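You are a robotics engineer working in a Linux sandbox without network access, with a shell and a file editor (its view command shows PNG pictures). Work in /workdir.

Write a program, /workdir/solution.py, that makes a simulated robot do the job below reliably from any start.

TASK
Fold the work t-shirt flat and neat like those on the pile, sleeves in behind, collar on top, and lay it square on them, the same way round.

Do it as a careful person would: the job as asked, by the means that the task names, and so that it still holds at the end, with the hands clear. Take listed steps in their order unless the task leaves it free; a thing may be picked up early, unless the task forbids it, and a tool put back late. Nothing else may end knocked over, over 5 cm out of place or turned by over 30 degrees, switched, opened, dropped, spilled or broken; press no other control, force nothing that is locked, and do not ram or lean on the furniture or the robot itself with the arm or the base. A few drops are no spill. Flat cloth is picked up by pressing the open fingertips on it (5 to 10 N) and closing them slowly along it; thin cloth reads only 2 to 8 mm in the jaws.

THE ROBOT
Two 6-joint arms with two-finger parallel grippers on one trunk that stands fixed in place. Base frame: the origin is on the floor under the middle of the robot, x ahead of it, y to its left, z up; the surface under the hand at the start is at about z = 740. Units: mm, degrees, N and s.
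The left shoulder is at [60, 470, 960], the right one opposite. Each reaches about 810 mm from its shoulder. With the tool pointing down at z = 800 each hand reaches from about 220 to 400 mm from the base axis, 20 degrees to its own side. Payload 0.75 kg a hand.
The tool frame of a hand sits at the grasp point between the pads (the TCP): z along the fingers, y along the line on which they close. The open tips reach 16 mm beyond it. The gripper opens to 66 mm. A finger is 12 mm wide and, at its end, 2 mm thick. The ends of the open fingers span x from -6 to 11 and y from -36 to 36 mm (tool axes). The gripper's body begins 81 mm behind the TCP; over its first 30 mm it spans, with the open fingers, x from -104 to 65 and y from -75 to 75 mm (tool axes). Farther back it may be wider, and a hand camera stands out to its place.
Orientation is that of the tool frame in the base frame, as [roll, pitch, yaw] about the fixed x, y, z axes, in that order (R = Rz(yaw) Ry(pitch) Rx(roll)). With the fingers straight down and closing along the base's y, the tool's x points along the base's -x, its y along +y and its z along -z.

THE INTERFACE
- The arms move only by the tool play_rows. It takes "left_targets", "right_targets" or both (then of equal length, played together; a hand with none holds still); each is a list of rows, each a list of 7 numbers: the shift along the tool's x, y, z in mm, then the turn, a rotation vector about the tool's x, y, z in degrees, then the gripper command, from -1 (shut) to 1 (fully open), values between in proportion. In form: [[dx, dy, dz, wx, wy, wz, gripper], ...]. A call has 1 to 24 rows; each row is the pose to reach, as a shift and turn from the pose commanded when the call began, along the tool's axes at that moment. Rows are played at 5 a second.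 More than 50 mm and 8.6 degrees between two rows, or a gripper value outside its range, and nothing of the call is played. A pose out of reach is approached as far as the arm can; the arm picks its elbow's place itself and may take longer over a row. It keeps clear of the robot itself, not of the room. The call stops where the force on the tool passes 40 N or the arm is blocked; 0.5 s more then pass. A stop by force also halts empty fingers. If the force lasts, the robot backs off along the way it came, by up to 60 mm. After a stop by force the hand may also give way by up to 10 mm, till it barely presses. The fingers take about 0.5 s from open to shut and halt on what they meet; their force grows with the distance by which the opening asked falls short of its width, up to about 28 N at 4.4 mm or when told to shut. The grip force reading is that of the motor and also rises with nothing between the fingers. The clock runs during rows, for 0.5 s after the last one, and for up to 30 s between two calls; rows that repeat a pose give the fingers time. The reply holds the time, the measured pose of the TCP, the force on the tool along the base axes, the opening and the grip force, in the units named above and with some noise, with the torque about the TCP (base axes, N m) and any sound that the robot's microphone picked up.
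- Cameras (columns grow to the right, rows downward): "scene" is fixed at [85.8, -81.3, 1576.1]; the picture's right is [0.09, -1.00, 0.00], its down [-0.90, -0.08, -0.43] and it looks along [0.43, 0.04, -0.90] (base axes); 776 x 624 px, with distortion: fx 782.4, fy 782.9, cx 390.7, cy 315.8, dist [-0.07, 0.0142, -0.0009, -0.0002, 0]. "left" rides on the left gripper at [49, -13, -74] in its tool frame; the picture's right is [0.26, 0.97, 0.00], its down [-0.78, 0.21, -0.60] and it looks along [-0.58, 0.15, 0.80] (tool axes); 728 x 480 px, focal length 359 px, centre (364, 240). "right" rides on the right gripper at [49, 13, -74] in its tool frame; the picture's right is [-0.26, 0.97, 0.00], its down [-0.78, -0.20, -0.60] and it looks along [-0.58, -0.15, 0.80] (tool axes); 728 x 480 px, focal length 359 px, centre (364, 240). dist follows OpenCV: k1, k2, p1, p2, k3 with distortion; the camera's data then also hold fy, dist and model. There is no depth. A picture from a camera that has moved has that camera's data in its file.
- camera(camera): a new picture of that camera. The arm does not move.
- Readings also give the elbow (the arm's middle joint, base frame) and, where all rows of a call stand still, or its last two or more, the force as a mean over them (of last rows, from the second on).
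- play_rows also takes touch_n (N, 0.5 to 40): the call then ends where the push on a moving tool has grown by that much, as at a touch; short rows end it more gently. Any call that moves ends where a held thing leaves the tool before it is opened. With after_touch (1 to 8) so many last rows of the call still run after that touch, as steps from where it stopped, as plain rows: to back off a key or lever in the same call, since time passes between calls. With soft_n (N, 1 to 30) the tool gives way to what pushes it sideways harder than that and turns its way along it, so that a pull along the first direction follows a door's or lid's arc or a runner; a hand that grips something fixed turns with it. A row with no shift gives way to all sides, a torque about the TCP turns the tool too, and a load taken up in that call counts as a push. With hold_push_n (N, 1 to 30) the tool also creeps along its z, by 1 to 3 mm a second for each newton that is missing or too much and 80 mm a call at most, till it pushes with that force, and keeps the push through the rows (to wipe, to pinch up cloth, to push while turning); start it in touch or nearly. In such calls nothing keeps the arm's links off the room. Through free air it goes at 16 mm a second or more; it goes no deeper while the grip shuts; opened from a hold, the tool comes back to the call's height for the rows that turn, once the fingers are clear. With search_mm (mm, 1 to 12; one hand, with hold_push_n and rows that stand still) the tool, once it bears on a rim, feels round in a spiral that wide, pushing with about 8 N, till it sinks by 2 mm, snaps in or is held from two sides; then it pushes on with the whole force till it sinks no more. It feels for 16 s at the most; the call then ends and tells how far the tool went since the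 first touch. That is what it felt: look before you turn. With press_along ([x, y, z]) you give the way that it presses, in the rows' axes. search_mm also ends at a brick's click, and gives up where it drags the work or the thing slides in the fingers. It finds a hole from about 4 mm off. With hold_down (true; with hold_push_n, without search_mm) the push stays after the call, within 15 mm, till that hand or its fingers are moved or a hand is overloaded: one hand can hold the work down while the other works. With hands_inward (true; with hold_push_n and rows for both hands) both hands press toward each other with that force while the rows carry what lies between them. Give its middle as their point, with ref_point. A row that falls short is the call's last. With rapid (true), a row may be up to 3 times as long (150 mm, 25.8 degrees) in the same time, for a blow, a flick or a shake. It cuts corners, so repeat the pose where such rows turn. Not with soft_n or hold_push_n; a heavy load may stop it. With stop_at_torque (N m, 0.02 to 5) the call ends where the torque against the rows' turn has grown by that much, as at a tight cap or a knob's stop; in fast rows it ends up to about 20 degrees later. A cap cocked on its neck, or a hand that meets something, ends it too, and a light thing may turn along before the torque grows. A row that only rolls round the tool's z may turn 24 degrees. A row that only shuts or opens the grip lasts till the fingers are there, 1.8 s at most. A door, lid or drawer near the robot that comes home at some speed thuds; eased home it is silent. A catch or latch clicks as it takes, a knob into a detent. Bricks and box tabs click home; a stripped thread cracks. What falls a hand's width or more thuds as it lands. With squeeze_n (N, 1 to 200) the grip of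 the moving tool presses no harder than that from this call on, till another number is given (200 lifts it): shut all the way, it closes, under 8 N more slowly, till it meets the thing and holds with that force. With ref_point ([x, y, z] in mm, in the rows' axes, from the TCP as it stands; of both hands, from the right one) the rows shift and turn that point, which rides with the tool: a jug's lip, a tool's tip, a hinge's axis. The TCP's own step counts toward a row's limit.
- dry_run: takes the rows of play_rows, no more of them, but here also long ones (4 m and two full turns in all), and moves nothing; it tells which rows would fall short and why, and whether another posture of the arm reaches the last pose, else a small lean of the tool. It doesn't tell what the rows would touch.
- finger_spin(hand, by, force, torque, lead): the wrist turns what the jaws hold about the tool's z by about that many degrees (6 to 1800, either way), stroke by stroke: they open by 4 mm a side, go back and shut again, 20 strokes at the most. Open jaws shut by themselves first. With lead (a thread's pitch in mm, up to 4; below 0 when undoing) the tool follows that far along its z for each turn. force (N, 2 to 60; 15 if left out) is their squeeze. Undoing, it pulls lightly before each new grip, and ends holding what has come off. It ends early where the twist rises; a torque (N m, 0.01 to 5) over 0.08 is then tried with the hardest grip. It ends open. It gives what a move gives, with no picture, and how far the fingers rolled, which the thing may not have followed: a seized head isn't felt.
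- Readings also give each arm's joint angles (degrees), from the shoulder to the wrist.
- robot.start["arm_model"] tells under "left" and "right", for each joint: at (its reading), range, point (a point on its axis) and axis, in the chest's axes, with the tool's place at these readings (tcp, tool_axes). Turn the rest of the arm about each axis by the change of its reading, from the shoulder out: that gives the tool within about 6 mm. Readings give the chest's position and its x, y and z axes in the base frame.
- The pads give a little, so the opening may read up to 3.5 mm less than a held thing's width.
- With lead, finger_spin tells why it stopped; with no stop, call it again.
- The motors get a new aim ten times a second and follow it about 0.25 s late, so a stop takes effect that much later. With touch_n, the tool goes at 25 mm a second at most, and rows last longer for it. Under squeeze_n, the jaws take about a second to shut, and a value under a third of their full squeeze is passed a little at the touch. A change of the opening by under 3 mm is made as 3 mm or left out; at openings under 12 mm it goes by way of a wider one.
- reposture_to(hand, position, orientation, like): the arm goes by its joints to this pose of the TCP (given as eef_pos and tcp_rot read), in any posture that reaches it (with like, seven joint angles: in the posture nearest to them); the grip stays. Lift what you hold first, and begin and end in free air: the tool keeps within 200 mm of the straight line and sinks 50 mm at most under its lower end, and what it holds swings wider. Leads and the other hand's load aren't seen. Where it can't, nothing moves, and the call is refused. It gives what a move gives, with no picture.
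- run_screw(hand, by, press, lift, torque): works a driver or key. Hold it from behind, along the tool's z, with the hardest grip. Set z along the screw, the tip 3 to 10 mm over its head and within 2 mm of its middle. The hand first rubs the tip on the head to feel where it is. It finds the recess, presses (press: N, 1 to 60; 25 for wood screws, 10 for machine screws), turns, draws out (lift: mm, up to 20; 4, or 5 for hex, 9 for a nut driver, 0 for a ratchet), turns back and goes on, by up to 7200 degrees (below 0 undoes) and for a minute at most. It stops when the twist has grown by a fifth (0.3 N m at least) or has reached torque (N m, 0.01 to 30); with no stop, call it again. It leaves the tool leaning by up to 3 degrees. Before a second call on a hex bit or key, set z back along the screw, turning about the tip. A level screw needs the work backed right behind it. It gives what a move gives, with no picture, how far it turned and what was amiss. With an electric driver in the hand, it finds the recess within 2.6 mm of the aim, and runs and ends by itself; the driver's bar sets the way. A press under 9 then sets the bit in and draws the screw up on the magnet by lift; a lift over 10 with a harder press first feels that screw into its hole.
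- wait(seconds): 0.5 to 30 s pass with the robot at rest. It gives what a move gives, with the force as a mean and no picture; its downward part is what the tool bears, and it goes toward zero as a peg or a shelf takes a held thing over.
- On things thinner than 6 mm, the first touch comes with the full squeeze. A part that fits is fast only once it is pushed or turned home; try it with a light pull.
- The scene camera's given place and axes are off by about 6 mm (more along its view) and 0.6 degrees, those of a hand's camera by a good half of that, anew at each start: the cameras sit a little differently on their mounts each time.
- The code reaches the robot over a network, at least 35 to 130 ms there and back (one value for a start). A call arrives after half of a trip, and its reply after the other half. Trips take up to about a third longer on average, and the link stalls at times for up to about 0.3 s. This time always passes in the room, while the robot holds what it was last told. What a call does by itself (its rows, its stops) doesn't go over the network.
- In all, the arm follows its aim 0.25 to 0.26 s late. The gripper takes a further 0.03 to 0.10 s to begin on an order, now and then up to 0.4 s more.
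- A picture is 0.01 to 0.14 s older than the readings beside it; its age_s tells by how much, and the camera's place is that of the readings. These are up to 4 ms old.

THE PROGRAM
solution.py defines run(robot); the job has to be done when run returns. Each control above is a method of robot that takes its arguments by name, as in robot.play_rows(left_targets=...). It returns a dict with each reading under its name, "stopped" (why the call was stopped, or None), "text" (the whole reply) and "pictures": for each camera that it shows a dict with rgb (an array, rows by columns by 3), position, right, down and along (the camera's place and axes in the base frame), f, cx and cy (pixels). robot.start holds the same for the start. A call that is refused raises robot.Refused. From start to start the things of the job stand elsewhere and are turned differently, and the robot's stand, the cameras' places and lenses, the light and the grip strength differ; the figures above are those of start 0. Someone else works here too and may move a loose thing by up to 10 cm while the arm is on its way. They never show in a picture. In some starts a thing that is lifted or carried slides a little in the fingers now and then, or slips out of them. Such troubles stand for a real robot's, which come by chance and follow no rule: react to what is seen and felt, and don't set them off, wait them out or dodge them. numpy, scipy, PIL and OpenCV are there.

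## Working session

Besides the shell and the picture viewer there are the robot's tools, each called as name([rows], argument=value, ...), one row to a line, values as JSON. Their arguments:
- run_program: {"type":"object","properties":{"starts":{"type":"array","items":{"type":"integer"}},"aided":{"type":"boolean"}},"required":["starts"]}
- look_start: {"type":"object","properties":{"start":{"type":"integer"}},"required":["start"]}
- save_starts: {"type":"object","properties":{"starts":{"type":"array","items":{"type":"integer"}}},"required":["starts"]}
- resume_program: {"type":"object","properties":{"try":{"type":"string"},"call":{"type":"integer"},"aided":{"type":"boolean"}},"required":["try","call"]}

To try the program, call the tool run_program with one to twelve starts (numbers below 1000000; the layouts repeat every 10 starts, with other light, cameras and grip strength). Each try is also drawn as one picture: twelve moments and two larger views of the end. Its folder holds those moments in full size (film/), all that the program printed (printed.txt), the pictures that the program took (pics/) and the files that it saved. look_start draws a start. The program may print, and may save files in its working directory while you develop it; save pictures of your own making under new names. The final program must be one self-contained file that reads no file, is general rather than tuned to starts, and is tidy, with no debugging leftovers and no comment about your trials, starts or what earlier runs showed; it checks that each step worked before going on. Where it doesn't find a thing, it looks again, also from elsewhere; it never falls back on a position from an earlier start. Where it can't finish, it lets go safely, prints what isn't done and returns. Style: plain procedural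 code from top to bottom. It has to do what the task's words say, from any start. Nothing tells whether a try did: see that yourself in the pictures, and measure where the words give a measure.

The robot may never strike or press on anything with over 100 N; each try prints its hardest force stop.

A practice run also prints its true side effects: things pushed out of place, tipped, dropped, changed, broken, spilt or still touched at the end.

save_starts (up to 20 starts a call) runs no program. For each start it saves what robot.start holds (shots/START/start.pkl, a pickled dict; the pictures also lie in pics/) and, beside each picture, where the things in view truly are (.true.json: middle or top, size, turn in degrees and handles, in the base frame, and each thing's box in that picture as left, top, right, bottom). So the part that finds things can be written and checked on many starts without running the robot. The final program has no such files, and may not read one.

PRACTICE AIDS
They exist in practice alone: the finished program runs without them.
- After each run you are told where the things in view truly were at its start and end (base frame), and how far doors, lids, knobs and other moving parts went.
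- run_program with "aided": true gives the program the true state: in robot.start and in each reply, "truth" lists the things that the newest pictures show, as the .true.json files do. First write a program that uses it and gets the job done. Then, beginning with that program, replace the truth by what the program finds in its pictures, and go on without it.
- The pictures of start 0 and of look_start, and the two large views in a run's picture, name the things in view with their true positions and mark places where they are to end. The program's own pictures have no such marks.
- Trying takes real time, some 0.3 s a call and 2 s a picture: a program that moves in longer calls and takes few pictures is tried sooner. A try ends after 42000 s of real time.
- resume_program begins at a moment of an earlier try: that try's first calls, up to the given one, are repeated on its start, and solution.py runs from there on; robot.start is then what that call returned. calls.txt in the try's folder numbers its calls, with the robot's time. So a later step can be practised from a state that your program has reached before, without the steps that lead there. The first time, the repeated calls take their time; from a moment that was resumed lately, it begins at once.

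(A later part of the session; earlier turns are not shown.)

View /workdir/pics/m.png

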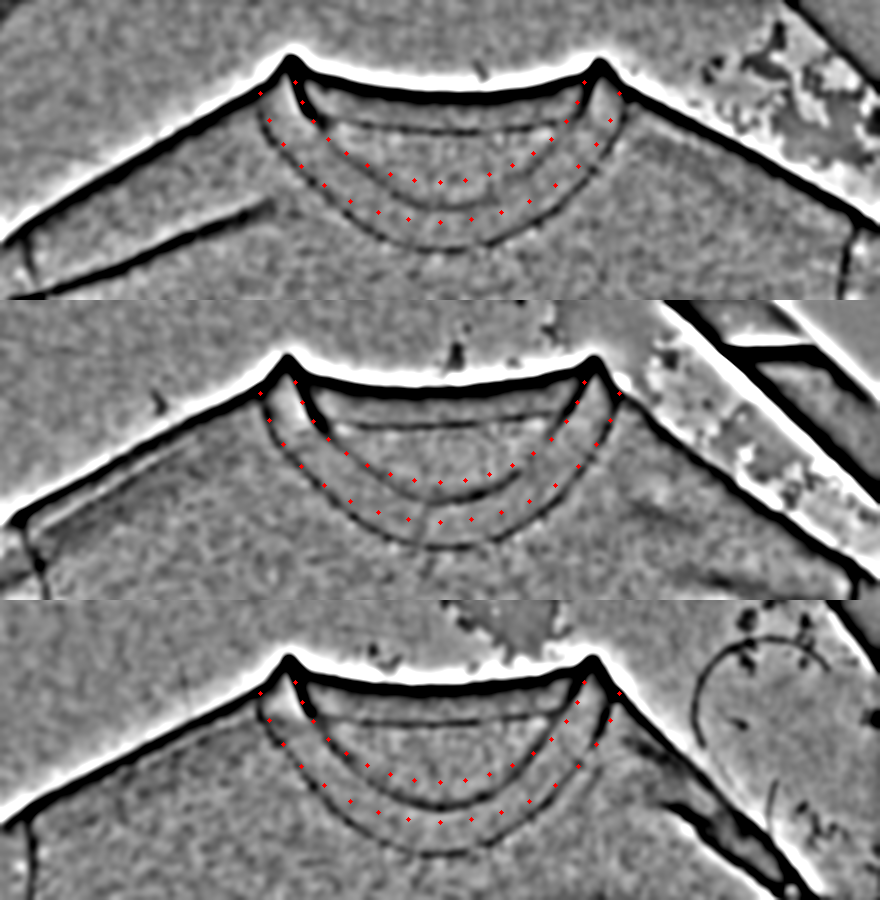

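```bash
cd /workdir && ls && ls src tools && wc -l src/*.py
```

```text
exp.py
pics
runs
shots
solution.py
src
start0
tools
src:
a_head.py
b_motion.py
c_vision.py
d_find.py
e_hands.py
f_pile.py
g_steps.py
z_run.py

tools:
build.py
cam.py
dev.py
fake.py
hooks.py
lib0.py
lib1.py
lib2.py
lib3.py
mk.py
mock.py
mont.py
push3.py
pv.py
reg_test.py
tv.py
zv.py
   52 src/a_head.py
  197 src/b_motion.py
  140 src/c_vision.py
   91 src/d_find.py
   72 src/e_hands.py
  143 src/f_pile.py
   51 src/g_steps.py
    7 src/z_run.py
  753 total
```

```bash
cd /workdir && cat src/a_head.py src/b_motion.py src/c_vision.py
```

```text
"""Folds the t-shirt like those on the pile and lays it on them. Units: mm and degrees, base frame."""
import cv2
import numpy as np
from scipy.ndimage import gaussian_filter
from scipy.optimize import least_squares
from scipy.spatial.transform import Rotation

TABLE = 740.0
PILE_TOP = 779.0
SHOULDER = {'left': np.array([60.0, 470, 960]), 'right': np.array([60.0, -470, 960])}
HANDS = ('left', 'right')

state = {}


class Trouble(Exception):
    """A step did not work."""


# ---------------------------------------------------------------- plane geometry

def way(deg):
    return np.array([np.cos(np.radians(deg)), np.sin(np.radians(deg))])


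def bearing(v):
    return np.degrees(np.arctan2(v[1], v[0]))


def wrap(deg):
    return (deg + 180) % 360 - 180


def turned(deg, r):
    r = np.asarray(r, float)
    c, s = np.cos(np.radians(deg)), np.sin(np.radians(deg))
    return np.stack([c * r[..., 0] - s * r[..., 1], s * r[..., 0] + c * r[..., 1]], -1)


def placed(pose, r):
    """Point r of a thing whose pose is (x, y, turn)."""
    return pose[..., :2] + turned(pose[..., 2], r)


def relative(pose, p):
    return turned(-pose[2], np.asarray(p, float) - pose[:2])


def at(xy, z):
    xy = np.asarray(xy, float)
    return np.concatenate([xy, np.broadcast_to(z, xy.shape[:-1])[..., None]], -1)


# ---------------------------------------------------------------- moving the hands
# A hand's aim is [x, y, z, head, lean x, lean y, grip]: the jaws close across the heading, and the
# fingertips lean away from straight down by the lean vector.

TIP = 16.0
HAND_POINTS = np.array([[x, y, z] for x in (-104, 0, 68) for y in (-75, 0, 75) for z in (-81, -96, -111)]
                       + [[-135, 0, -125], [75, 0, -65], [45, 0, -170], [0, 45, -170], [0, -45, -170]], float)


def azimuth(hand, p):
    return bearing(np.asarray(p[:2]) - SHOULDER[hand][:2])


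def tool_axes(head, lean):
    turn = Rotation.from_rotvec([lean[1], -lean[0], 0], degrees=True) * Rotation.from_euler('z', head, degrees=True)
    return turn.as_matrix() * [-1, 1, -1]


def pointing(lean):
    tilt = np.radians(np.hypot(*lean))
    return np.append(np.radians(lean) * np.sinc(tilt / np.pi), -np.cos(tilt))


def reaches(hand, p, lean):
    """Whether the arm's links and joint ranges allow this pose."""
    upper, fore = 305.8, 300.0
    wrist = p - 200 * pointing(lean) - SHOULDER[hand]
    out, span = np.hypot(*wrist[:2]), np.linalg.norm(wrist)
    if not 150 < span < 597 or out < 60:
        return False
    rise = np.arctan2(wrist[2], out) + np.arccos((upper ** 2 + span ** 2 - fore ** 2) / (2 * upper * span))
    forearm = (wrist - upper * np.append(wrist[:2] / out * np.cos(rise), np.sin(rise))) / fore
    return 10.5 < np.degrees(rise) < 170 and forearm @ pointing(lean) > np.cos(np.radians(119))


def clears(p, head, lean):
    """Whether the hand's body stays off the table and off the platform that the arms stand on."""
    body = p + HAND_POINTS @ tool_axes(head, lean).T
    return body[:, 2].min() > TABLE + 15 and ((body[:, 0] > 188) | (body[:, 2] > 848)).all()


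def least_lean(hand, p, lean):
    """The lean, with as much added outward as the reach to p needs."""
    out = way(azimuth(hand, p))
    for extra in range(125):
        if reaches(hand, p, lean + extra * out):
            return lean + extra * out
    raise Trouble(f'the {hand} hand cannot reach {np.round(p)}')


def measured(hand):
    return np.array(state['reply'][hand + '_eef_pos'], float)


def width(hand):
    return state['reply'][hand + '_grip_width']


def aim(hand):
    return state[hand][:3].copy()


def adopt_reading(hand, grip):
    """Takes the measured pose for the aim."""
    p = measured(hand)
    axes = Rotation.from_euler('xyz', state['reply'][hand + '_tcp_rot'], degrees=True).as_matrix()
    z = axes[:, 2]
    lean = way(bearing(z)) * np.degrees(np.arctan2(np.hypot(*z[:2]), -z[2]))
    x = Rotation.from_rotvec([-lean[1], lean[0], 0], degrees=True).apply(-axes[:, 0])
    state[hand] = np.array([*p, azimuth(hand, p) + wrap(bearing(x) - azimuth(hand, p)), *lean, grip])


def goal(p=None, head=None, lean=None, grip=None):
    """A waypoint. What is left out stays; a plain number as lean means away from the shoulder."""
    return p, head, lean, grip


def next_aim(hand, last, waypoint):
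    p, head, lean, grip = waypoint
    new = last.copy()
    if p is not None:
        new[:3] = p
    out = azimuth(hand, new)
    new[3] = np.clip(last[3] if head is None else head, out - 171, out + 171)
    if lean is not None:
        new[4:6] = lean * way(out) if np.isscalar(lean) else lean
    new[4:6] = least_lean(hand, new[:3], new[4:6])
    if grip is not None:
        new[6] = grip
    return new


def rows_between(starts, ends, step, turn):
    """Equally many aims for each hand, no farther apart than a row may be."""
    count = 1
    while True:
        rows, excess = {}, 0
        for hand in starts:
            rows[hand] = np.linspace(starts[hand], ends[hand], count + 1)
            for row in rows[hand][1:-1]:
                row[4:6] = least_lean(hand, row[:3], row[4:6])
            change = np.diff(rows[hand], axis=0)
            turns = Rotation.from_matrix([tool_axes(row[3], row[4:6]) for row in rows[hand]])
            angle = np.degrees((turns[:-1].inv() * turns[1:]).magnitude().max())
            limit = turn if change[:, [0, 1, 2, 4, 5]].any() else 23
            excess = max(excess, np.linalg.norm(change[:, :3], axis=1).max() / step,
                         np.abs(change[:, 3]).max() / 30, angle / limit)
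        if excess <= 1:
            return {hand: list(rows[hand][1:]) for hand in rows}
        if count > 200:
            raise Trouble('no smooth way to the pose')
        count = max(count + 1, int(count * min(excess, 4)))


def play(rows, rapid):
    targets = {}
    for hand in rows:
        axes = tool_axes(state[hand][3], state[hand][4:6])
        targets[hand + '_targets'] = [
            [*(axes.T @ (row[:3] - aim(hand))).tolist(),
             *Rotation.from_matrix(axes.T @ tool_axes(row[3], row[4:6])).as_rotvec(degrees=True).tolist(),
             float(row[6])] for row in rows[hand]]
    try:
        reply = state['reply'] = state['robot'].play_rows(**targets, rapid=rapid)
    except state['robot'].Refused as refusal:
        raise Trouble(f'a move was refused: {refusal}')
    for hand in rows:
        state[hand] = rows[hand][-1].copy()
    trace_move(rows)  #D
    if reply['stopped'] or 'short by' in reply['text']:
        for hand in rows:
            adopt_reading(hand, state[hand][6])
        raise Trouble(reply['stopped'] or 'a pose was out of reach')


def move(step=45, rapid=False, **ways):
    """Takes the hands (left=, right=) together through their lists of waypoints."""
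    last = {hand: state[hand] for hand in ways}
    rows = {hand: [] for hand in ways}
    for i in range(max(map(len, ways.values()))):
        new = {hand: next_aim(hand, last[hand], ways[hand][i] if i < len(ways[hand]) else goal()) for hand in ways}
        for hand, part in rows_between(last, new, *((85, 17) if rapid else (step, 8))).items():
            rows[hand] += part
        last = new
    for first in range(0, max(map(len, rows.values())), 24):
        play({hand: rows[hand][first:first + 24] for hand in rows}, rapid)


def shift(hands, by):
    move(**{hand: [goal(aim(hand) + by)] for hand in hands})


def upward_force(hand):
    return state['reply'][hand + '_ft_force'][2]


def press(free):
    """Lowers the hands till each pushes some 8 N more than it read in free air. An arm is softer farther out."""
    for _ in range(5):
        ways = {}
        for hand in free:
            missing = 8.5 - (upward_force(hand) - free[hand])
            softness = (np.linalg.norm((aim(hand) - SHOULDER[hand])[:2]) / 560) ** 2
            if missing > 3 and measured(hand)[2] - aim(hand)[2] < 22:
                ways[hand] = [goal(aim(hand) - [0, 0, np.clip(missing * softness, 3, 9)])]
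        if not ways:
            return
        move(**ways)


def shut(hands):
    """Closes the fingers slowly. The slight rocking keeps a row from waiting on jaws that cloth has halted."""
    poses = {hand: state[hand].copy() for hand in hands}
    for _ in range(4):
        ways = {}
        for hand, pose in poses.items():
            grips = [*np.linspace(min(1, width(hand) / 33 - 1), -1, 7)[1:], -1, -1]
            ways[hand] = [goal(pose[:3] + at(1.2 * (-1) ** i * way(pose[3]), 0), pose[3], pose[4:6], grip)
                          for i, grip in enumerate(grips)]
        try:
            return move(**ways)
        except Trouble:
            continue
    raise Trouble('the fingers did not close')


def check_hold(hands):
    for hand in hands:
        if width(hand) < 0.6:
            raise Trouble(f'the {hand} hand holds no cloth')


def release(hands, up=120):
    steps = ((0.5, -0.3), (1, 0.3), (10, 0.3), (up, 1))
    move(**{hand: [goal(aim(hand) + [0, 0, rise], grip=grip) for rise, grip in steps] for hand in hands})


# ---------------------------------------------------------------- pictures and the map of the table

CELL = 2.0
MAP_CORNER = np.array([1000.0, 900.0])
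MAP_XY = MAP_CORNER - CELL * np.moveaxis(np.mgrid[0:450, 0:900], 0, -1)


def cell_of(xy):
    return (MAP_CORNER - np.asarray(xy, float)) / CELL


def disc(radius):
    return cv2.getStructuringElement(cv2.MORPH_ELLIPSE, (2 * radius + 1, 2 * radius + 1))


def lookup(chart, xy):
    cell = np.clip(np.rint(cell_of(xy)).astype(int), 0, np.array(chart.shape) - 1)
    return chart[cell[..., 0], cell[..., 1]]


def project(view, points):
    d = (points - view['position']) @ view['axes'].T
    x, y = np.moveaxis(d[..., :2] / np.maximum(d[..., 2:], 1), -1, 0)
    k1, k2, p1, p2, k3 = view['dist']
    r2 = np.minimum(x * x + y * y, 3)
    s = 1 + r2 * (k1 + r2 * (k2 + r2 * k3))
    bent = np.stack([x * s + 2 * p1 * x * y + p2 * (r2 + 2 * x * x),
                     y * s + 2 * p2 * x * y + p1 * (r2 + 2 * y * y)], -1)
    return bent * view['focal'] + view['centre']


def sample(view, image, xy, z):
    """The values of one of a view's images at the points xy of the level z."""
    uv = np.clip(project(view, at(xy, z)), -9, 9999).astype(np.float32)
    return cv2.remap(image, uv[..., 0], uv[..., 1], cv2.INTER_LINEAR)


def corrected(view, change):
    """The view with its camera turned by change[:3] and shifted by change[3:]."""
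    turn = Rotation.from_rotvec(change[:3], degrees=True).as_matrix()
    return {**view, 'axes': view['axes'] @ turn.T, 'position': view['position'] + change[3:]}


def read_picture(picture):
    """Camera data, and each pixel's kind: 1 cloth, -1 table, 0 anything else."""
    view = {'position': np.array(picture['position'], float),
            'axes': np.array([picture[k] for k in ('right', 'down', 'along')], float),
            'focal': np.array([picture['f'], picture.get('fy', picture['f'])]),
            'centre': np.array([picture['cx'], picture['cy']]),
            'dist': np.zeros(5) if picture.get('dist') is None else picture['dist']}
    colour = np.log(cv2.GaussianBlur(np.asarray(picture['rgb'], np.float32), (0, 0), 1.0) + 8)
    top = sample(view, colour, MAP_XY[110:380:3, 150:750:3], TABLE).reshape(-1, 3)
    top = top[top.min(1) > 0]
    colour -= np.median(top[top.sum(1) >= np.percentile(top.sum(1), 75)], 0)
    blue, green = colour[..., 2] - colour[..., 0], colour[..., 1] - colour[..., 0]
    light = colour.mean(2)
    table = (np.abs(blue) < 0.11) & (np.abs(green) < 0.08) & (light > -0.6)
    cloth = cv2.morphologyEx((cv2.GaussianBlur(blue, (0, 0), 1.0) > 0.38).astype(np.uint8), cv2.MORPH_OPEN, disc(2))
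    cloth = cv2.dilate(cloth, disc(2)) & (light < -0.45)
    kind = np.where(cloth, 1, np.where((blue < 0.16) & (light > -0.75), -1, 0)).astype(np.float32)
    return {**view, 'grey': light, 'blue': blue, 'table': table, 'kind': kind}


def table_texture(view):
    """The grain of the bare table as seen from above, and where it shows."""
    bare = cv2.morphologyEx(view['table'].astype(np.uint8), cv2.MORPH_CLOSE, np.ones((5, 5)))
    bare = cv2.erode(bare, np.ones((7, 7))).astype(np.float32)
    shown = (sample(view, bare, MAP_XY, TABLE) > 0.99).astype(np.float32)

    def mean(image, size):
        return cv2.GaussianBlur(image * shown, (0, 0), size) / (cv2.GaussianBlur(shown, (0, 0), size) + 1e-3)

    grey = sample(view, view['grey'], MAP_XY, TABLE)
    grain = (mean(grey, 0.8) - mean(grey, 4)) * shown
    return grain / (np.sqrt(mean(grain ** 2, 6)) + 0.004), shown


def match_texture(view, reference, reach, half=14):
    """Pixels of the view and the points of the table that they show."""
    grain, shown = table_texture(view)
    padded = np.pad(reference, reach + half)
    pairs = []
    for r in range(half, grain.shape[0] - half, half):
        for c in range(half, grain.shape[1] - half, half):
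            patch = np.s_[r - half:r + half, c - half:c + half]
            if shown[patch].mean() < 0.8 or reference[r, c] == 0:
                continue
            size = 2 * (reach + half)
            score = cv2.matchTemplate(padded[r:r + size, c:c + size], grain[patch], cv2.TM_CCORR)
            i, j = np.unravel_index(score[1:-1, 1:-1].argmax(), (2 * reach - 1,) * 2)
            peak = np.maximum(score[i:i + 3, j:j + 3] - 0.6 * score[i + 1, j + 1], 0)
            if score[i + 1, j + 1] > 0.22 * 4 * half ** 2:
                shift = np.array([i + peak.sum(1) @ [0, 1, 2] / peak.sum(), j + peak.sum(0) @ [0, 1, 2] / peak.sum()])
                pairs.append([MAP_XY[r, c], MAP_XY[r, c] - CELL * (shift - reach)])
    pairs = np.reshape(pairs, (-1, 2, 2))
    return project(view, at(pairs[:, 0], TABLE)), at(pairs[:, 1], TABLE)


def register(view, reference, change):
    """The change of a hand camera's pose that lays its picture on the reference, from a first guess; or None."""
    for reach, scale in ((40, 2), (8, 1)):
        pixels, points = match_texture(corrected(view, change), reference, reach)
        if len(points) < 12:
            return None

        def misfit(x):
            return np.r_[(project(corrected(view, x), points) - pixels).ravel(), x[:3] / 8, x[3:] / 12]

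        for loss, size in (('soft_l1', 5), ('cauchy', scale)):
            change = least_squares(misfit, change, loss=loss, f_scale=size).x
    good = np.linalg.norm(project(corrected(view, change), points) - pixels, axis=1) < 2.5
    return change if good.sum() >= max(15, len(good) / 2) else None


def take_view(camera):
    """A new picture, or None where a hand's picture cannot be laid on the table's grain."""
    reply = state['robot'].camera(camera=camera)
    trace_picture(camera, reply)  #D
    view = read_picture(reply['pictures'][camera])
    if camera != 'scene':
        guesses = [state['change'][camera]] + [np.array([0, 0, yaw, 0, 0, 0.0]) for yaw in (0, 5, -5)]
        found = next((c for c in (register(view, state['grain'], g) for g in guesses) if c is not None), None)
        if found is None:
            return None
        state['change'][camera] = found
        view = corrected(view, found)
    state['grain'] = np.where(state['grain'] == 0, table_texture(view)[0], state['grain'])
    return view


def chart_of(views, *levels):
    """The kinds on the map, from the first view that knows; cloth only where it shows at all the levels."""
    chart = np.zeros(MAP_XY.shape[:2], np.float32)
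    for view in views:
        kind = np.min([sample(view, view['kind'], MAP_XY, z) for z in levels], axis=0)
        doubt = cv2.dilate(cv2.erode((np.abs(chart) < 0.5).astype(np.uint8), disc(2)), disc(3))
        chart = np.where((doubt > 0) & (np.abs(kind) > np.abs(chart)), kind, chart)
    return chart
```

```bash
cd /workdir && cat src/d_find.py src/e_hands.py src/f_pile.py src/g_steps.py src/z_run.py
```

```text
# ---------------------------------------------------------------- finding the pile and the shirt

# Outline of a folded shirt, its collar toward +x.
PILE_OUTLINE = np.array([[-173, -136], [147, -136], [173, -72], [160, -35], [160, 35], [173, 72], [147, 136],
                         [-173, 136]], float)


def outline_points(polygon, gap=12):
    """Points along an anticlockwise polygon, and the outward normals there."""
    points, normals = [], []
    for a, b in zip(polygon, np.roll(polygon, -1, axis=0)):
        length = np.linalg.norm(b - a)
        count = max(1, round(length / gap))
        points += [a + (b - a) * (i + 0.5) / count for i in range(count)]
        normals += [turned(-90, b - a) / length] * count
    return np.array(points), np.array(normals)


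def pose_grid(centre, spans, steps):
    ranges = [c + np.arange(-span, span + step / 2, step) for c, span, step in zip(centre, spans, steps)]
    return np.stack(np.meshgrid(*ranges), -1).reshape(-1, 3)


def fit_pile(views, top, near=None):
    """The pose of the pile, as (x, y, direction of the collar), and the share of its outline that shows."""
    chart = chart_of(views, TABLE + 6, top)

    def scores(poses, margin, gap):
        points, normals = outline_points(PILE_OUTLINE, gap)
        smooth = cv2.GaussianBlur(chart, (0, 0), margin / CELL / 2)
        parts = [(lookup(smooth, placed(some[:, None], points - margin * normals))
                  - lookup(smooth, placed(some[:, None], points + margin * normals))).mean(1) / 2
                 for some in np.array_split(poses, len(poses) // 4000 + 1)]
        return np.concatenate(parts)

    poses = pose_grid((480, -250, 0), (260, 450, 90), (14, 14, 6)) if near is None else \
        pose_grid(near, (130, 130, 36), (10, 10, 4))
    pose = poses[scores(poses, 18, 40).argmax()]
    best = []
    for pose in [pose] + ([pose + [0, 0, 180]] if near is None else []):
        for margin, size in ((10, 4), (5, 1.5)):
            poses = pose_grid(pose, (5 * size, 5 * size, 1.5 * size), (size, size, 0.3 * size))
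            score = scores(poses, margin, 12)
            pose = poses[score.argmax()]
        best.append((score.max(), np.array([*pose[:2], wrap(pose[2])])))
    score, pose = max(best, key=lambda pair: pair[0])
    return pose, score


def shirt_mask(views, pile):
    """The map cells of the largest piece of cloth beside the pile."""
    chart = chart_of(views, TABLE + 5)
    hidden = np.zeros(chart.shape, np.uint8)
    outline = placed(pile, [[180, 142], [-180, 142], [-180, -142], [180, -142]])
    for view in views:
        eye = view['position']
        shadow = eye[:2] + (outline - eye[:2]) * (eye[2] - TABLE) / (eye[2] - PILE_TOP)
        hull = cv2.convexHull(cell_of(np.r_[outline, shadow])[:, ::-1].astype(np.int32))
        cv2.fillConvexPoly(hidden, hull, 1)
    cloth = (chart > 0.3) & (cv2.dilate(hidden, disc(5)) == 0) & (MAP_XY[..., 0] > 150) & (MAP_XY[..., 0] < 820)
    cloth = cv2.morphologyEx(cloth.astype(np.uint8), cv2.MORPH_OPEN, disc(2))
    contours = cv2.findContours(cloth, cv2.RETR_EXTERNAL, cv2.CHAIN_APPROX_NONE)[0]
    largest = max(contours, key=cv2.contourArea, default=None)
    if largest is None or cv2.contourArea(largest) * CELL ** 2 < 10000:
        raise Trouble('the shirt was not seen')
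    return cv2.drawContours(np.zeros_like(cloth), [largest], 0, 1, -1)


def border_of(mask):
    """The border of a mask as points, anticlockwise."""
    contour = max(cv2.findContours(mask, cv2.RETR_EXTERNAL, cv2.CHAIN_APPROX_NONE)[0], key=len)[:, 0]
    points = MAP_XY[contour[:, 1], contour[:, 0]]
    return points if cv2.contourArea(points.astype(np.float32), True) > 0 else points[::-1]


def tips_of(mask, toward):
    """Places to pinch the ends that stick out, best first, each with the direction into the cloth.
    Ends that lie toward the given vector count more."""
    border, inside = border_of(mask), MAP_XY[mask > 0]
    body = cv2.morphologyEx(mask, cv2.MORPH_OPEN, disc(17))
    jutting = np.minimum(lookup(cv2.distanceTransform(1 - body, cv2.DIST_L2, 5), border) * CELL, 60)
    score = np.linalg.norm(border - inside.mean(0), axis=1) + jutting + border @ toward
    tips = []
    while len(tips) < 6 and score.max() > -np.inf:
        tip = border[score.argmax()]
        inward = bearing(inside[np.linalg.norm(inside - tip, axis=1) < 45].mean(0) - tip)
        tips.append((tip + 20 * way(inward), inward))
        score[np.linalg.norm(border - tip, axis=1) < 90] = -np.inf
    return tips



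# ---------------------------------------------------------------- looking and pinching

# From here a hand, rolled right round, looks down on the table and leaves the scene camera's view free.
LOOKOUT = {'left': (np.array([380.0, 260, 1320]), 168, 40), 'right': (np.array([400.0, -420, 1330]), -168, 38)}
CAMERA = {'left': np.array([49, -13, -74]), 'right': np.array([49, 13, -74])}


def look(aside=(0, 0, 0)):
    """Views of the table from the scene camera and from both empty hands."""
    ways = {hand: [goal(p + aside, azimuth(hand, p + aside) + roll, lean, 1), goal(), goal()]
            for hand, (p, roll, lean) in LOOKOUT.items()}
    move(rapid=True, **ways)
    return [view for view in map(take_view, ('scene', 'left', 'right')) if view]


def reading_error(hand):
    """How far the fingertips are shifted and turned from where they are read, as the hand's camera last told."""
    if take_view(hand) is None:
        note('no registration', hand)  #D
    turn, shift = np.split(state['change'][hand], 2)
    to_tips = tool_axes(state[hand][3], state[hand][4:6]) @ ([0, 0, TIP] - CAMERA[hand])
    error = shift + Rotation.from_rotvec(turn, degrees=True).apply(to_tips) - to_tips
    note('reading error', hand, error, turn)  #D
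    return error, turn


def pinch_pose(hand, xy, heading, level=TABLE):
    """The pose nearest to upright and to this heading in which both fingertips get to the place, or None."""
    out = azimuth(hand, xy)
    for cost in range(0, 100, 3):
        for swing in range(-cost, cost + 1, 3):
            for tilt in {cost - abs(swing), abs(swing) - cost}:
                head = out + wrap(heading + swing - out)
                lean = tilt * way(head)
                p = at(xy, level) - TIP * pointing(lean)
                if abs(tilt) <= 42 and abs(head - out) < 165 and reaches(hand, p + at(8 * way(out), 0), lean) \
                        and reaches(hand, p + [0, 0, 50], lean) and clears(p, head, lean):
                    return p, head, lean
    return None


def pinch(poses, opening=1):
    """Presses the open fingertips on the cloth at the given poses, closes them and lifts a little."""
    move(rapid=True, **{hand: [goal(p + [0, 0, 200], head, lean, opening)] for hand, (p, head, lean) in poses.items()})
    move(**{hand: [goal(p + [0, 0, 150], lean=lean), goal(), goal()] for hand, (p, _, lean) in poses.items()})
    places, ways = {}, {}
    for hand, (p, head, lean) in poses.items():
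        error, turn = reading_error(hand)
        places[hand] = p - error
        ways[hand] = [goal(p - error + [0, 0, rise], head - turn[2], lean + [turn[1], -turn[0]]) for rise in (70, 35, 35)]
    move(**ways)
    free = {hand: upward_force(hand) for hand in poses}
    move(step=15, **{hand: [goal(p + aim(hand) - measured(hand) + [0, 0, 1])] for hand, p in places.items()})
    press(free)
    for hand in poses:  #D
        note('pinch', hand, 'miss', measured(hand) - places[hand])  #D
    shut(poses)
    shift(poses, [0, 0, 45])
    check_hold(poses)


def let_go():
    """Lowers whatever cloth is held onto the table, opens both hands and raises them."""
    for hand in HANDS:
        try:
            if state[hand][6] < -0.9 and width(hand) > 0.6 and aim(hand)[2] > 900:
                move(**{hand: [goal(at(np.maximum(aim(hand)[:2], [330, -600]), 860), lean=0)]})
            release([hand])
        except Trouble:
            continue


# ---------------------------------------------------------------- sliding the pile
# Both hands must reach it for the last fold, so it is slid nearer, and back again afterwards.

PILE_HALF = np.array([186.0, 143.0])
GYRATION = 122.0

# Pushes square on a side of the pile, in its own frame: point of contact, direction, travel of its middle.
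PUSHES = np.array([[*((along * way(side + 90) - way(side)) * PILE_HALF), side, travel]
                   for side in (0, 90, 180, -90) for along in (-0.66, -0.48, -0.3, -0.14, 0, 0.14, 0.3, 0.48, 0.66)
                   for travel in (20, 35, 50, 70, 95, 125, 160, 200)])


def slid(pose, push, share=1.0):
    """The pile's pose after this share of a push."""
    travel = push[..., 3] * share
    turn = np.degrees(-turned(-push[..., 2], push[..., :2])[..., 1] * travel / GYRATION ** 2)
    chord = turned(push[..., 2] + turn / 2, [1, 0]) * (travel * np.sinc(turn / 360))[..., None]
    return at(placed(pose, chord), pose[..., 2] + turn)


def edge(poses, direction):
    """How far the pile extends in this direction."""
    return poses[..., :2] @ way(direction) + np.abs(turned(direction - poses[..., 2], [1, 0])) @ PILE_HALF


def can_push(poses, pushes, y_limit):
    """Whether the right hand has reach and room for the pushes, and the pile keeps off the platform and the shirt."""
    fine = True
    for share in (0, 0.5, 1):
        now = slid(poses, pushes, share)
        ahead = turned(now[..., 2] + pushes[..., 2], [1, 0])
        tip = placed(now, pushes[..., :2]) - (30 if share == 0 else 0) * ahead
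        span = np.linalg.norm(tip - 28 * ahead - SHOULDER['right'][:2], axis=-1)
        fine = fine & (span > 200) & (span < 588) & (tip[..., 0] > 245 + 10 * ahead[..., 0]) \
            & (tip[..., 1] > state['home'][1] - 300) \
            & (edge(now, 180) < np.maximum(-192, edge(poses, 180) + 3)) \
            & (edge(now, 90) < np.maximum(y_limit, edge(poses, 90) + 3))
    return fine


def push_planner(good, y_limit):
    """A function that gives the best next push toward the good poses, by value iteration over a grid of poses."""
    low, step, shape = np.array([330.0, -540, -96]), np.array([10.0, 10, 4]), (25, 38, 38)
    grid = low + step * np.moveaxis(np.indices(shape), 0, -1).reshape(-1, 3)
    pushes = PUSHES[np.abs(slid(np.zeros(3), PUSHES)[:, 2]) < 62]
    cost, many = 1 + pushes[:, 3] / 400, 12.0

    def outcomes(poses, pushes):
        cell = np.rint((slid(poses, pushes) - low) / step).astype(int)
        fine = can_push(poses, pushes, y_limit) & ((cell >= 0) & (cell < shape)).all(-1)
        return np.where(fine, np.ravel_multi_index(np.moveaxis(cell, -1, 0), shape, mode='clip'), -1).astype(np.int32)

    moves, done = np.array([outcomes(grid, push) for push in pushes]), good(grid)
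    value = np.append(np.where(done, 0, many), np.inf)
    for _ in range(12):
        to_go = np.where(done, 0, np.minimum(many, np.min([c + value[m] for c, m in zip(cost, moves)], axis=0)))
        value[:-1] = gaussian_filter(to_go.reshape(shape), 0.55, mode='nearest').ravel()

    def best_push(pose):
        total = cost + value[outcomes(pose, pushes)]
        if total.min() == np.inf:
            raise Trouble('there is no room to push the pile')
        return pushes[total.argmin()]

    return best_push


def push_pile(pose, push):
    """Pushes the foot of the pile with both fingertips of the right hand. Gives the pose that it should then have."""
    poses = slid(pose, push, np.linspace(0, 1, 7))
    tips, directions = placed(poses, push[:2]), poses[:, 2] + push[2]
    outs = np.array([azimuth('right', tip) for tip in tips])
    heads = directions + 360 * np.round((outs[3] - directions[3]) / 360)
    if np.abs(heads - outs).max() > 160:
        heads -= 180 * np.sign(heads[3] - outs[3])
    error, turn = np.zeros(3), np.zeros(3)

    def tips_at(i, beyond, height):
        for tilt in (18, 13, 8, 4):
            lean = tilt * way(directions[i])
            p = at(tips[i] + beyond * way(directions[i]), TABLE + height) - TIP * pointing(lean) - error
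            if reaches('right', p, lean) and clears(p, heads[i], lean):
                break
        return goal(p, heads[i] - turn[2], lean + [turn[1], -turn[0]], 1)

    move(rapid=True, right=[tips_at(0, -30, 220)])
    move(right=[tips_at(0, -30, 160), goal(), goal()])
    error, turn = reading_error('right')
    for gap in (30, 55):
        move(right=[tips_at(0, -gap, 70), tips_at(0, -gap, 35), tips_at(0, -gap, 10), goal()])
        if measured('right')[2] - aim('right')[2] < 10:
            break
    else:
        raise Trouble('the fingers found no room beside the pile')
    note('push', push, 'lag', measured('right') - aim('right'))  #D
    move(step=25, right=[tips_at(i, -6, 10) for i in range(6)] + [tips_at(6, 0, 10), goal(), tips_at(6, -30, 14)])
    move(right=[tips_at(6, -35, 140)])
    return poses[-1]


def see_pile(expected=None, top=PILE_TOP):
    """Finds the pile, looking from other places too if need be. Gives the views."""
    for aside in ((0, 0, 0), (30, 70, -30), (-20, -70, -30)):
        views = look(aside)
        pose, score = fit_pile(views, top, expected)
        note('pile', pose, score)  #D
        if score > 0.4:
            state['pile'] = pose
            return views
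    raise Trouble('the pile was not found')


def slide_pile(good, y_limit, top=PILE_TOP):
    """Pushes the pile, keeping it right of y_limit, until good(its pose)."""
    best_push = None if good(state['pile']) else push_planner(good, y_limit)
    for _ in range(14):
        if good(state['pile']):
            return
        expected = push_pile(state['pile'], best_push(state['pile']))
        note('pile expected', expected)  #D
        see_pile(expected, top)
    if not good(state['pile']):
        raise Trouble('the pile did not slide to its place')


def out_of_the_way(poses):
    return (edge(poses, 90) < -165) & (poses[..., 0] < max(465, state['home'][0] + 15))


def within_reach(poses):
    """Whether both hands can lay the last fold on a pile that lies so."""
    def span(hand, r):
        return np.linalg.norm(placed(poses, r) - SHOULDER[hand][:2], axis=-1)

    return (span('left', [-175, -165]) < 765) & (span('left', [-175, 120]) < 700) & (edge(poses, 90) < -35) \
        & (placed(poses, [-175, -165])[..., 0] > 195) & (poses[..., 0] < 472)


def back_home(poses):
    home = state['home']
    return (np.linalg.norm(poses[..., :2] - home[:2], axis=-1) < 27) & (np.abs(poses[..., 2] - home[2]) < 14)


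# ---------------------------------------------------------------- spreading the shirt

def see_shirt():
    """Views, and the shirt's cells on the map. A pile that someone has moved belongs where it is now."""
    before = state['pile']
    views = see_pile(before)
    if np.linalg.norm(state['pile'][:2] - before[:2]) > 30:
        state['home'] = state['home'] + state['pile'] - before
    move(rapid=True, left=[goal([390, 470, 1290], 165, 30), goal(), goal()])
    views += filter(None, [take_view('left')])
    return views, shirt_mask(views, state['pile'])


def first_reachable(hand, places):
    for xy, heading in places:
        pose = pinch_pose(hand, xy, heading)
        if pose:
            return pose
    return None


def lay_out_long(pose):
    """Hangs the shirt from one of its ends and lays it along the table's front, that end to the right."""
    pinch({'left': pose})
    p = aim('left')
    move(left=[goal(p + [0, 0, 120]), goal([380, np.clip(p[1], 150, 480), 1250], -30, 0), goal([335, 640, 1480], -30)])
    check_hold(['left'])
    move(left=[goal([330, 620, 1430]), goal([320, -40, 790], -60, 0)])
    release(['left'])


def stretch_out(mask):
    """Lifts the shirt by both ends, so that it falls open, and lays it down away from the robot."""
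    right = first_reachable('right', tips_of(mask, [0, -3])[:2])
    left = first_reachable('left', tips_of(mask, [4.5, 3])[:2])
    if not (left and right):
        raise Trouble('the ends of the shirt are out of reach')
    gap = np.linalg.norm(left[0] - right[0])
    note('rope', left[0], right[0], gap)  #D
    gap = np.clip(gap - 20, 300, 670)
    pinch({'left': left, 'right': right})
    y = -105 + gap
    move(left=[goal([290, y, 900]), goal([260, y, 1230], -60, 30), goal([260, y, 1150]), goal([370, y, 930], lean=0),
               goal([530, y - 10, 850])],
         right=[goal([300, -80, 900]), goal([260, -105, 1230], 30, 30), goal([260, -105, 1150]),
                goal([410, -105, 930], lean=0), goal([640, -105, 820])])
    check_hold(HANDS)
    move(left=[goal(aim('left') + [0, -15, -50])], right=[goal(aim('right') + [-5, 15, -25])])
    release(HANDS)


def begin(robot):
    state.update(robot=robot, reply=robot.start, grain=np.zeros(MAP_XY.shape[:2], np.float32),
                 change={hand: np.zeros(6) for hand in HANDS})
    for hand in HANDS:
        adopt_reading(hand, 1)
```

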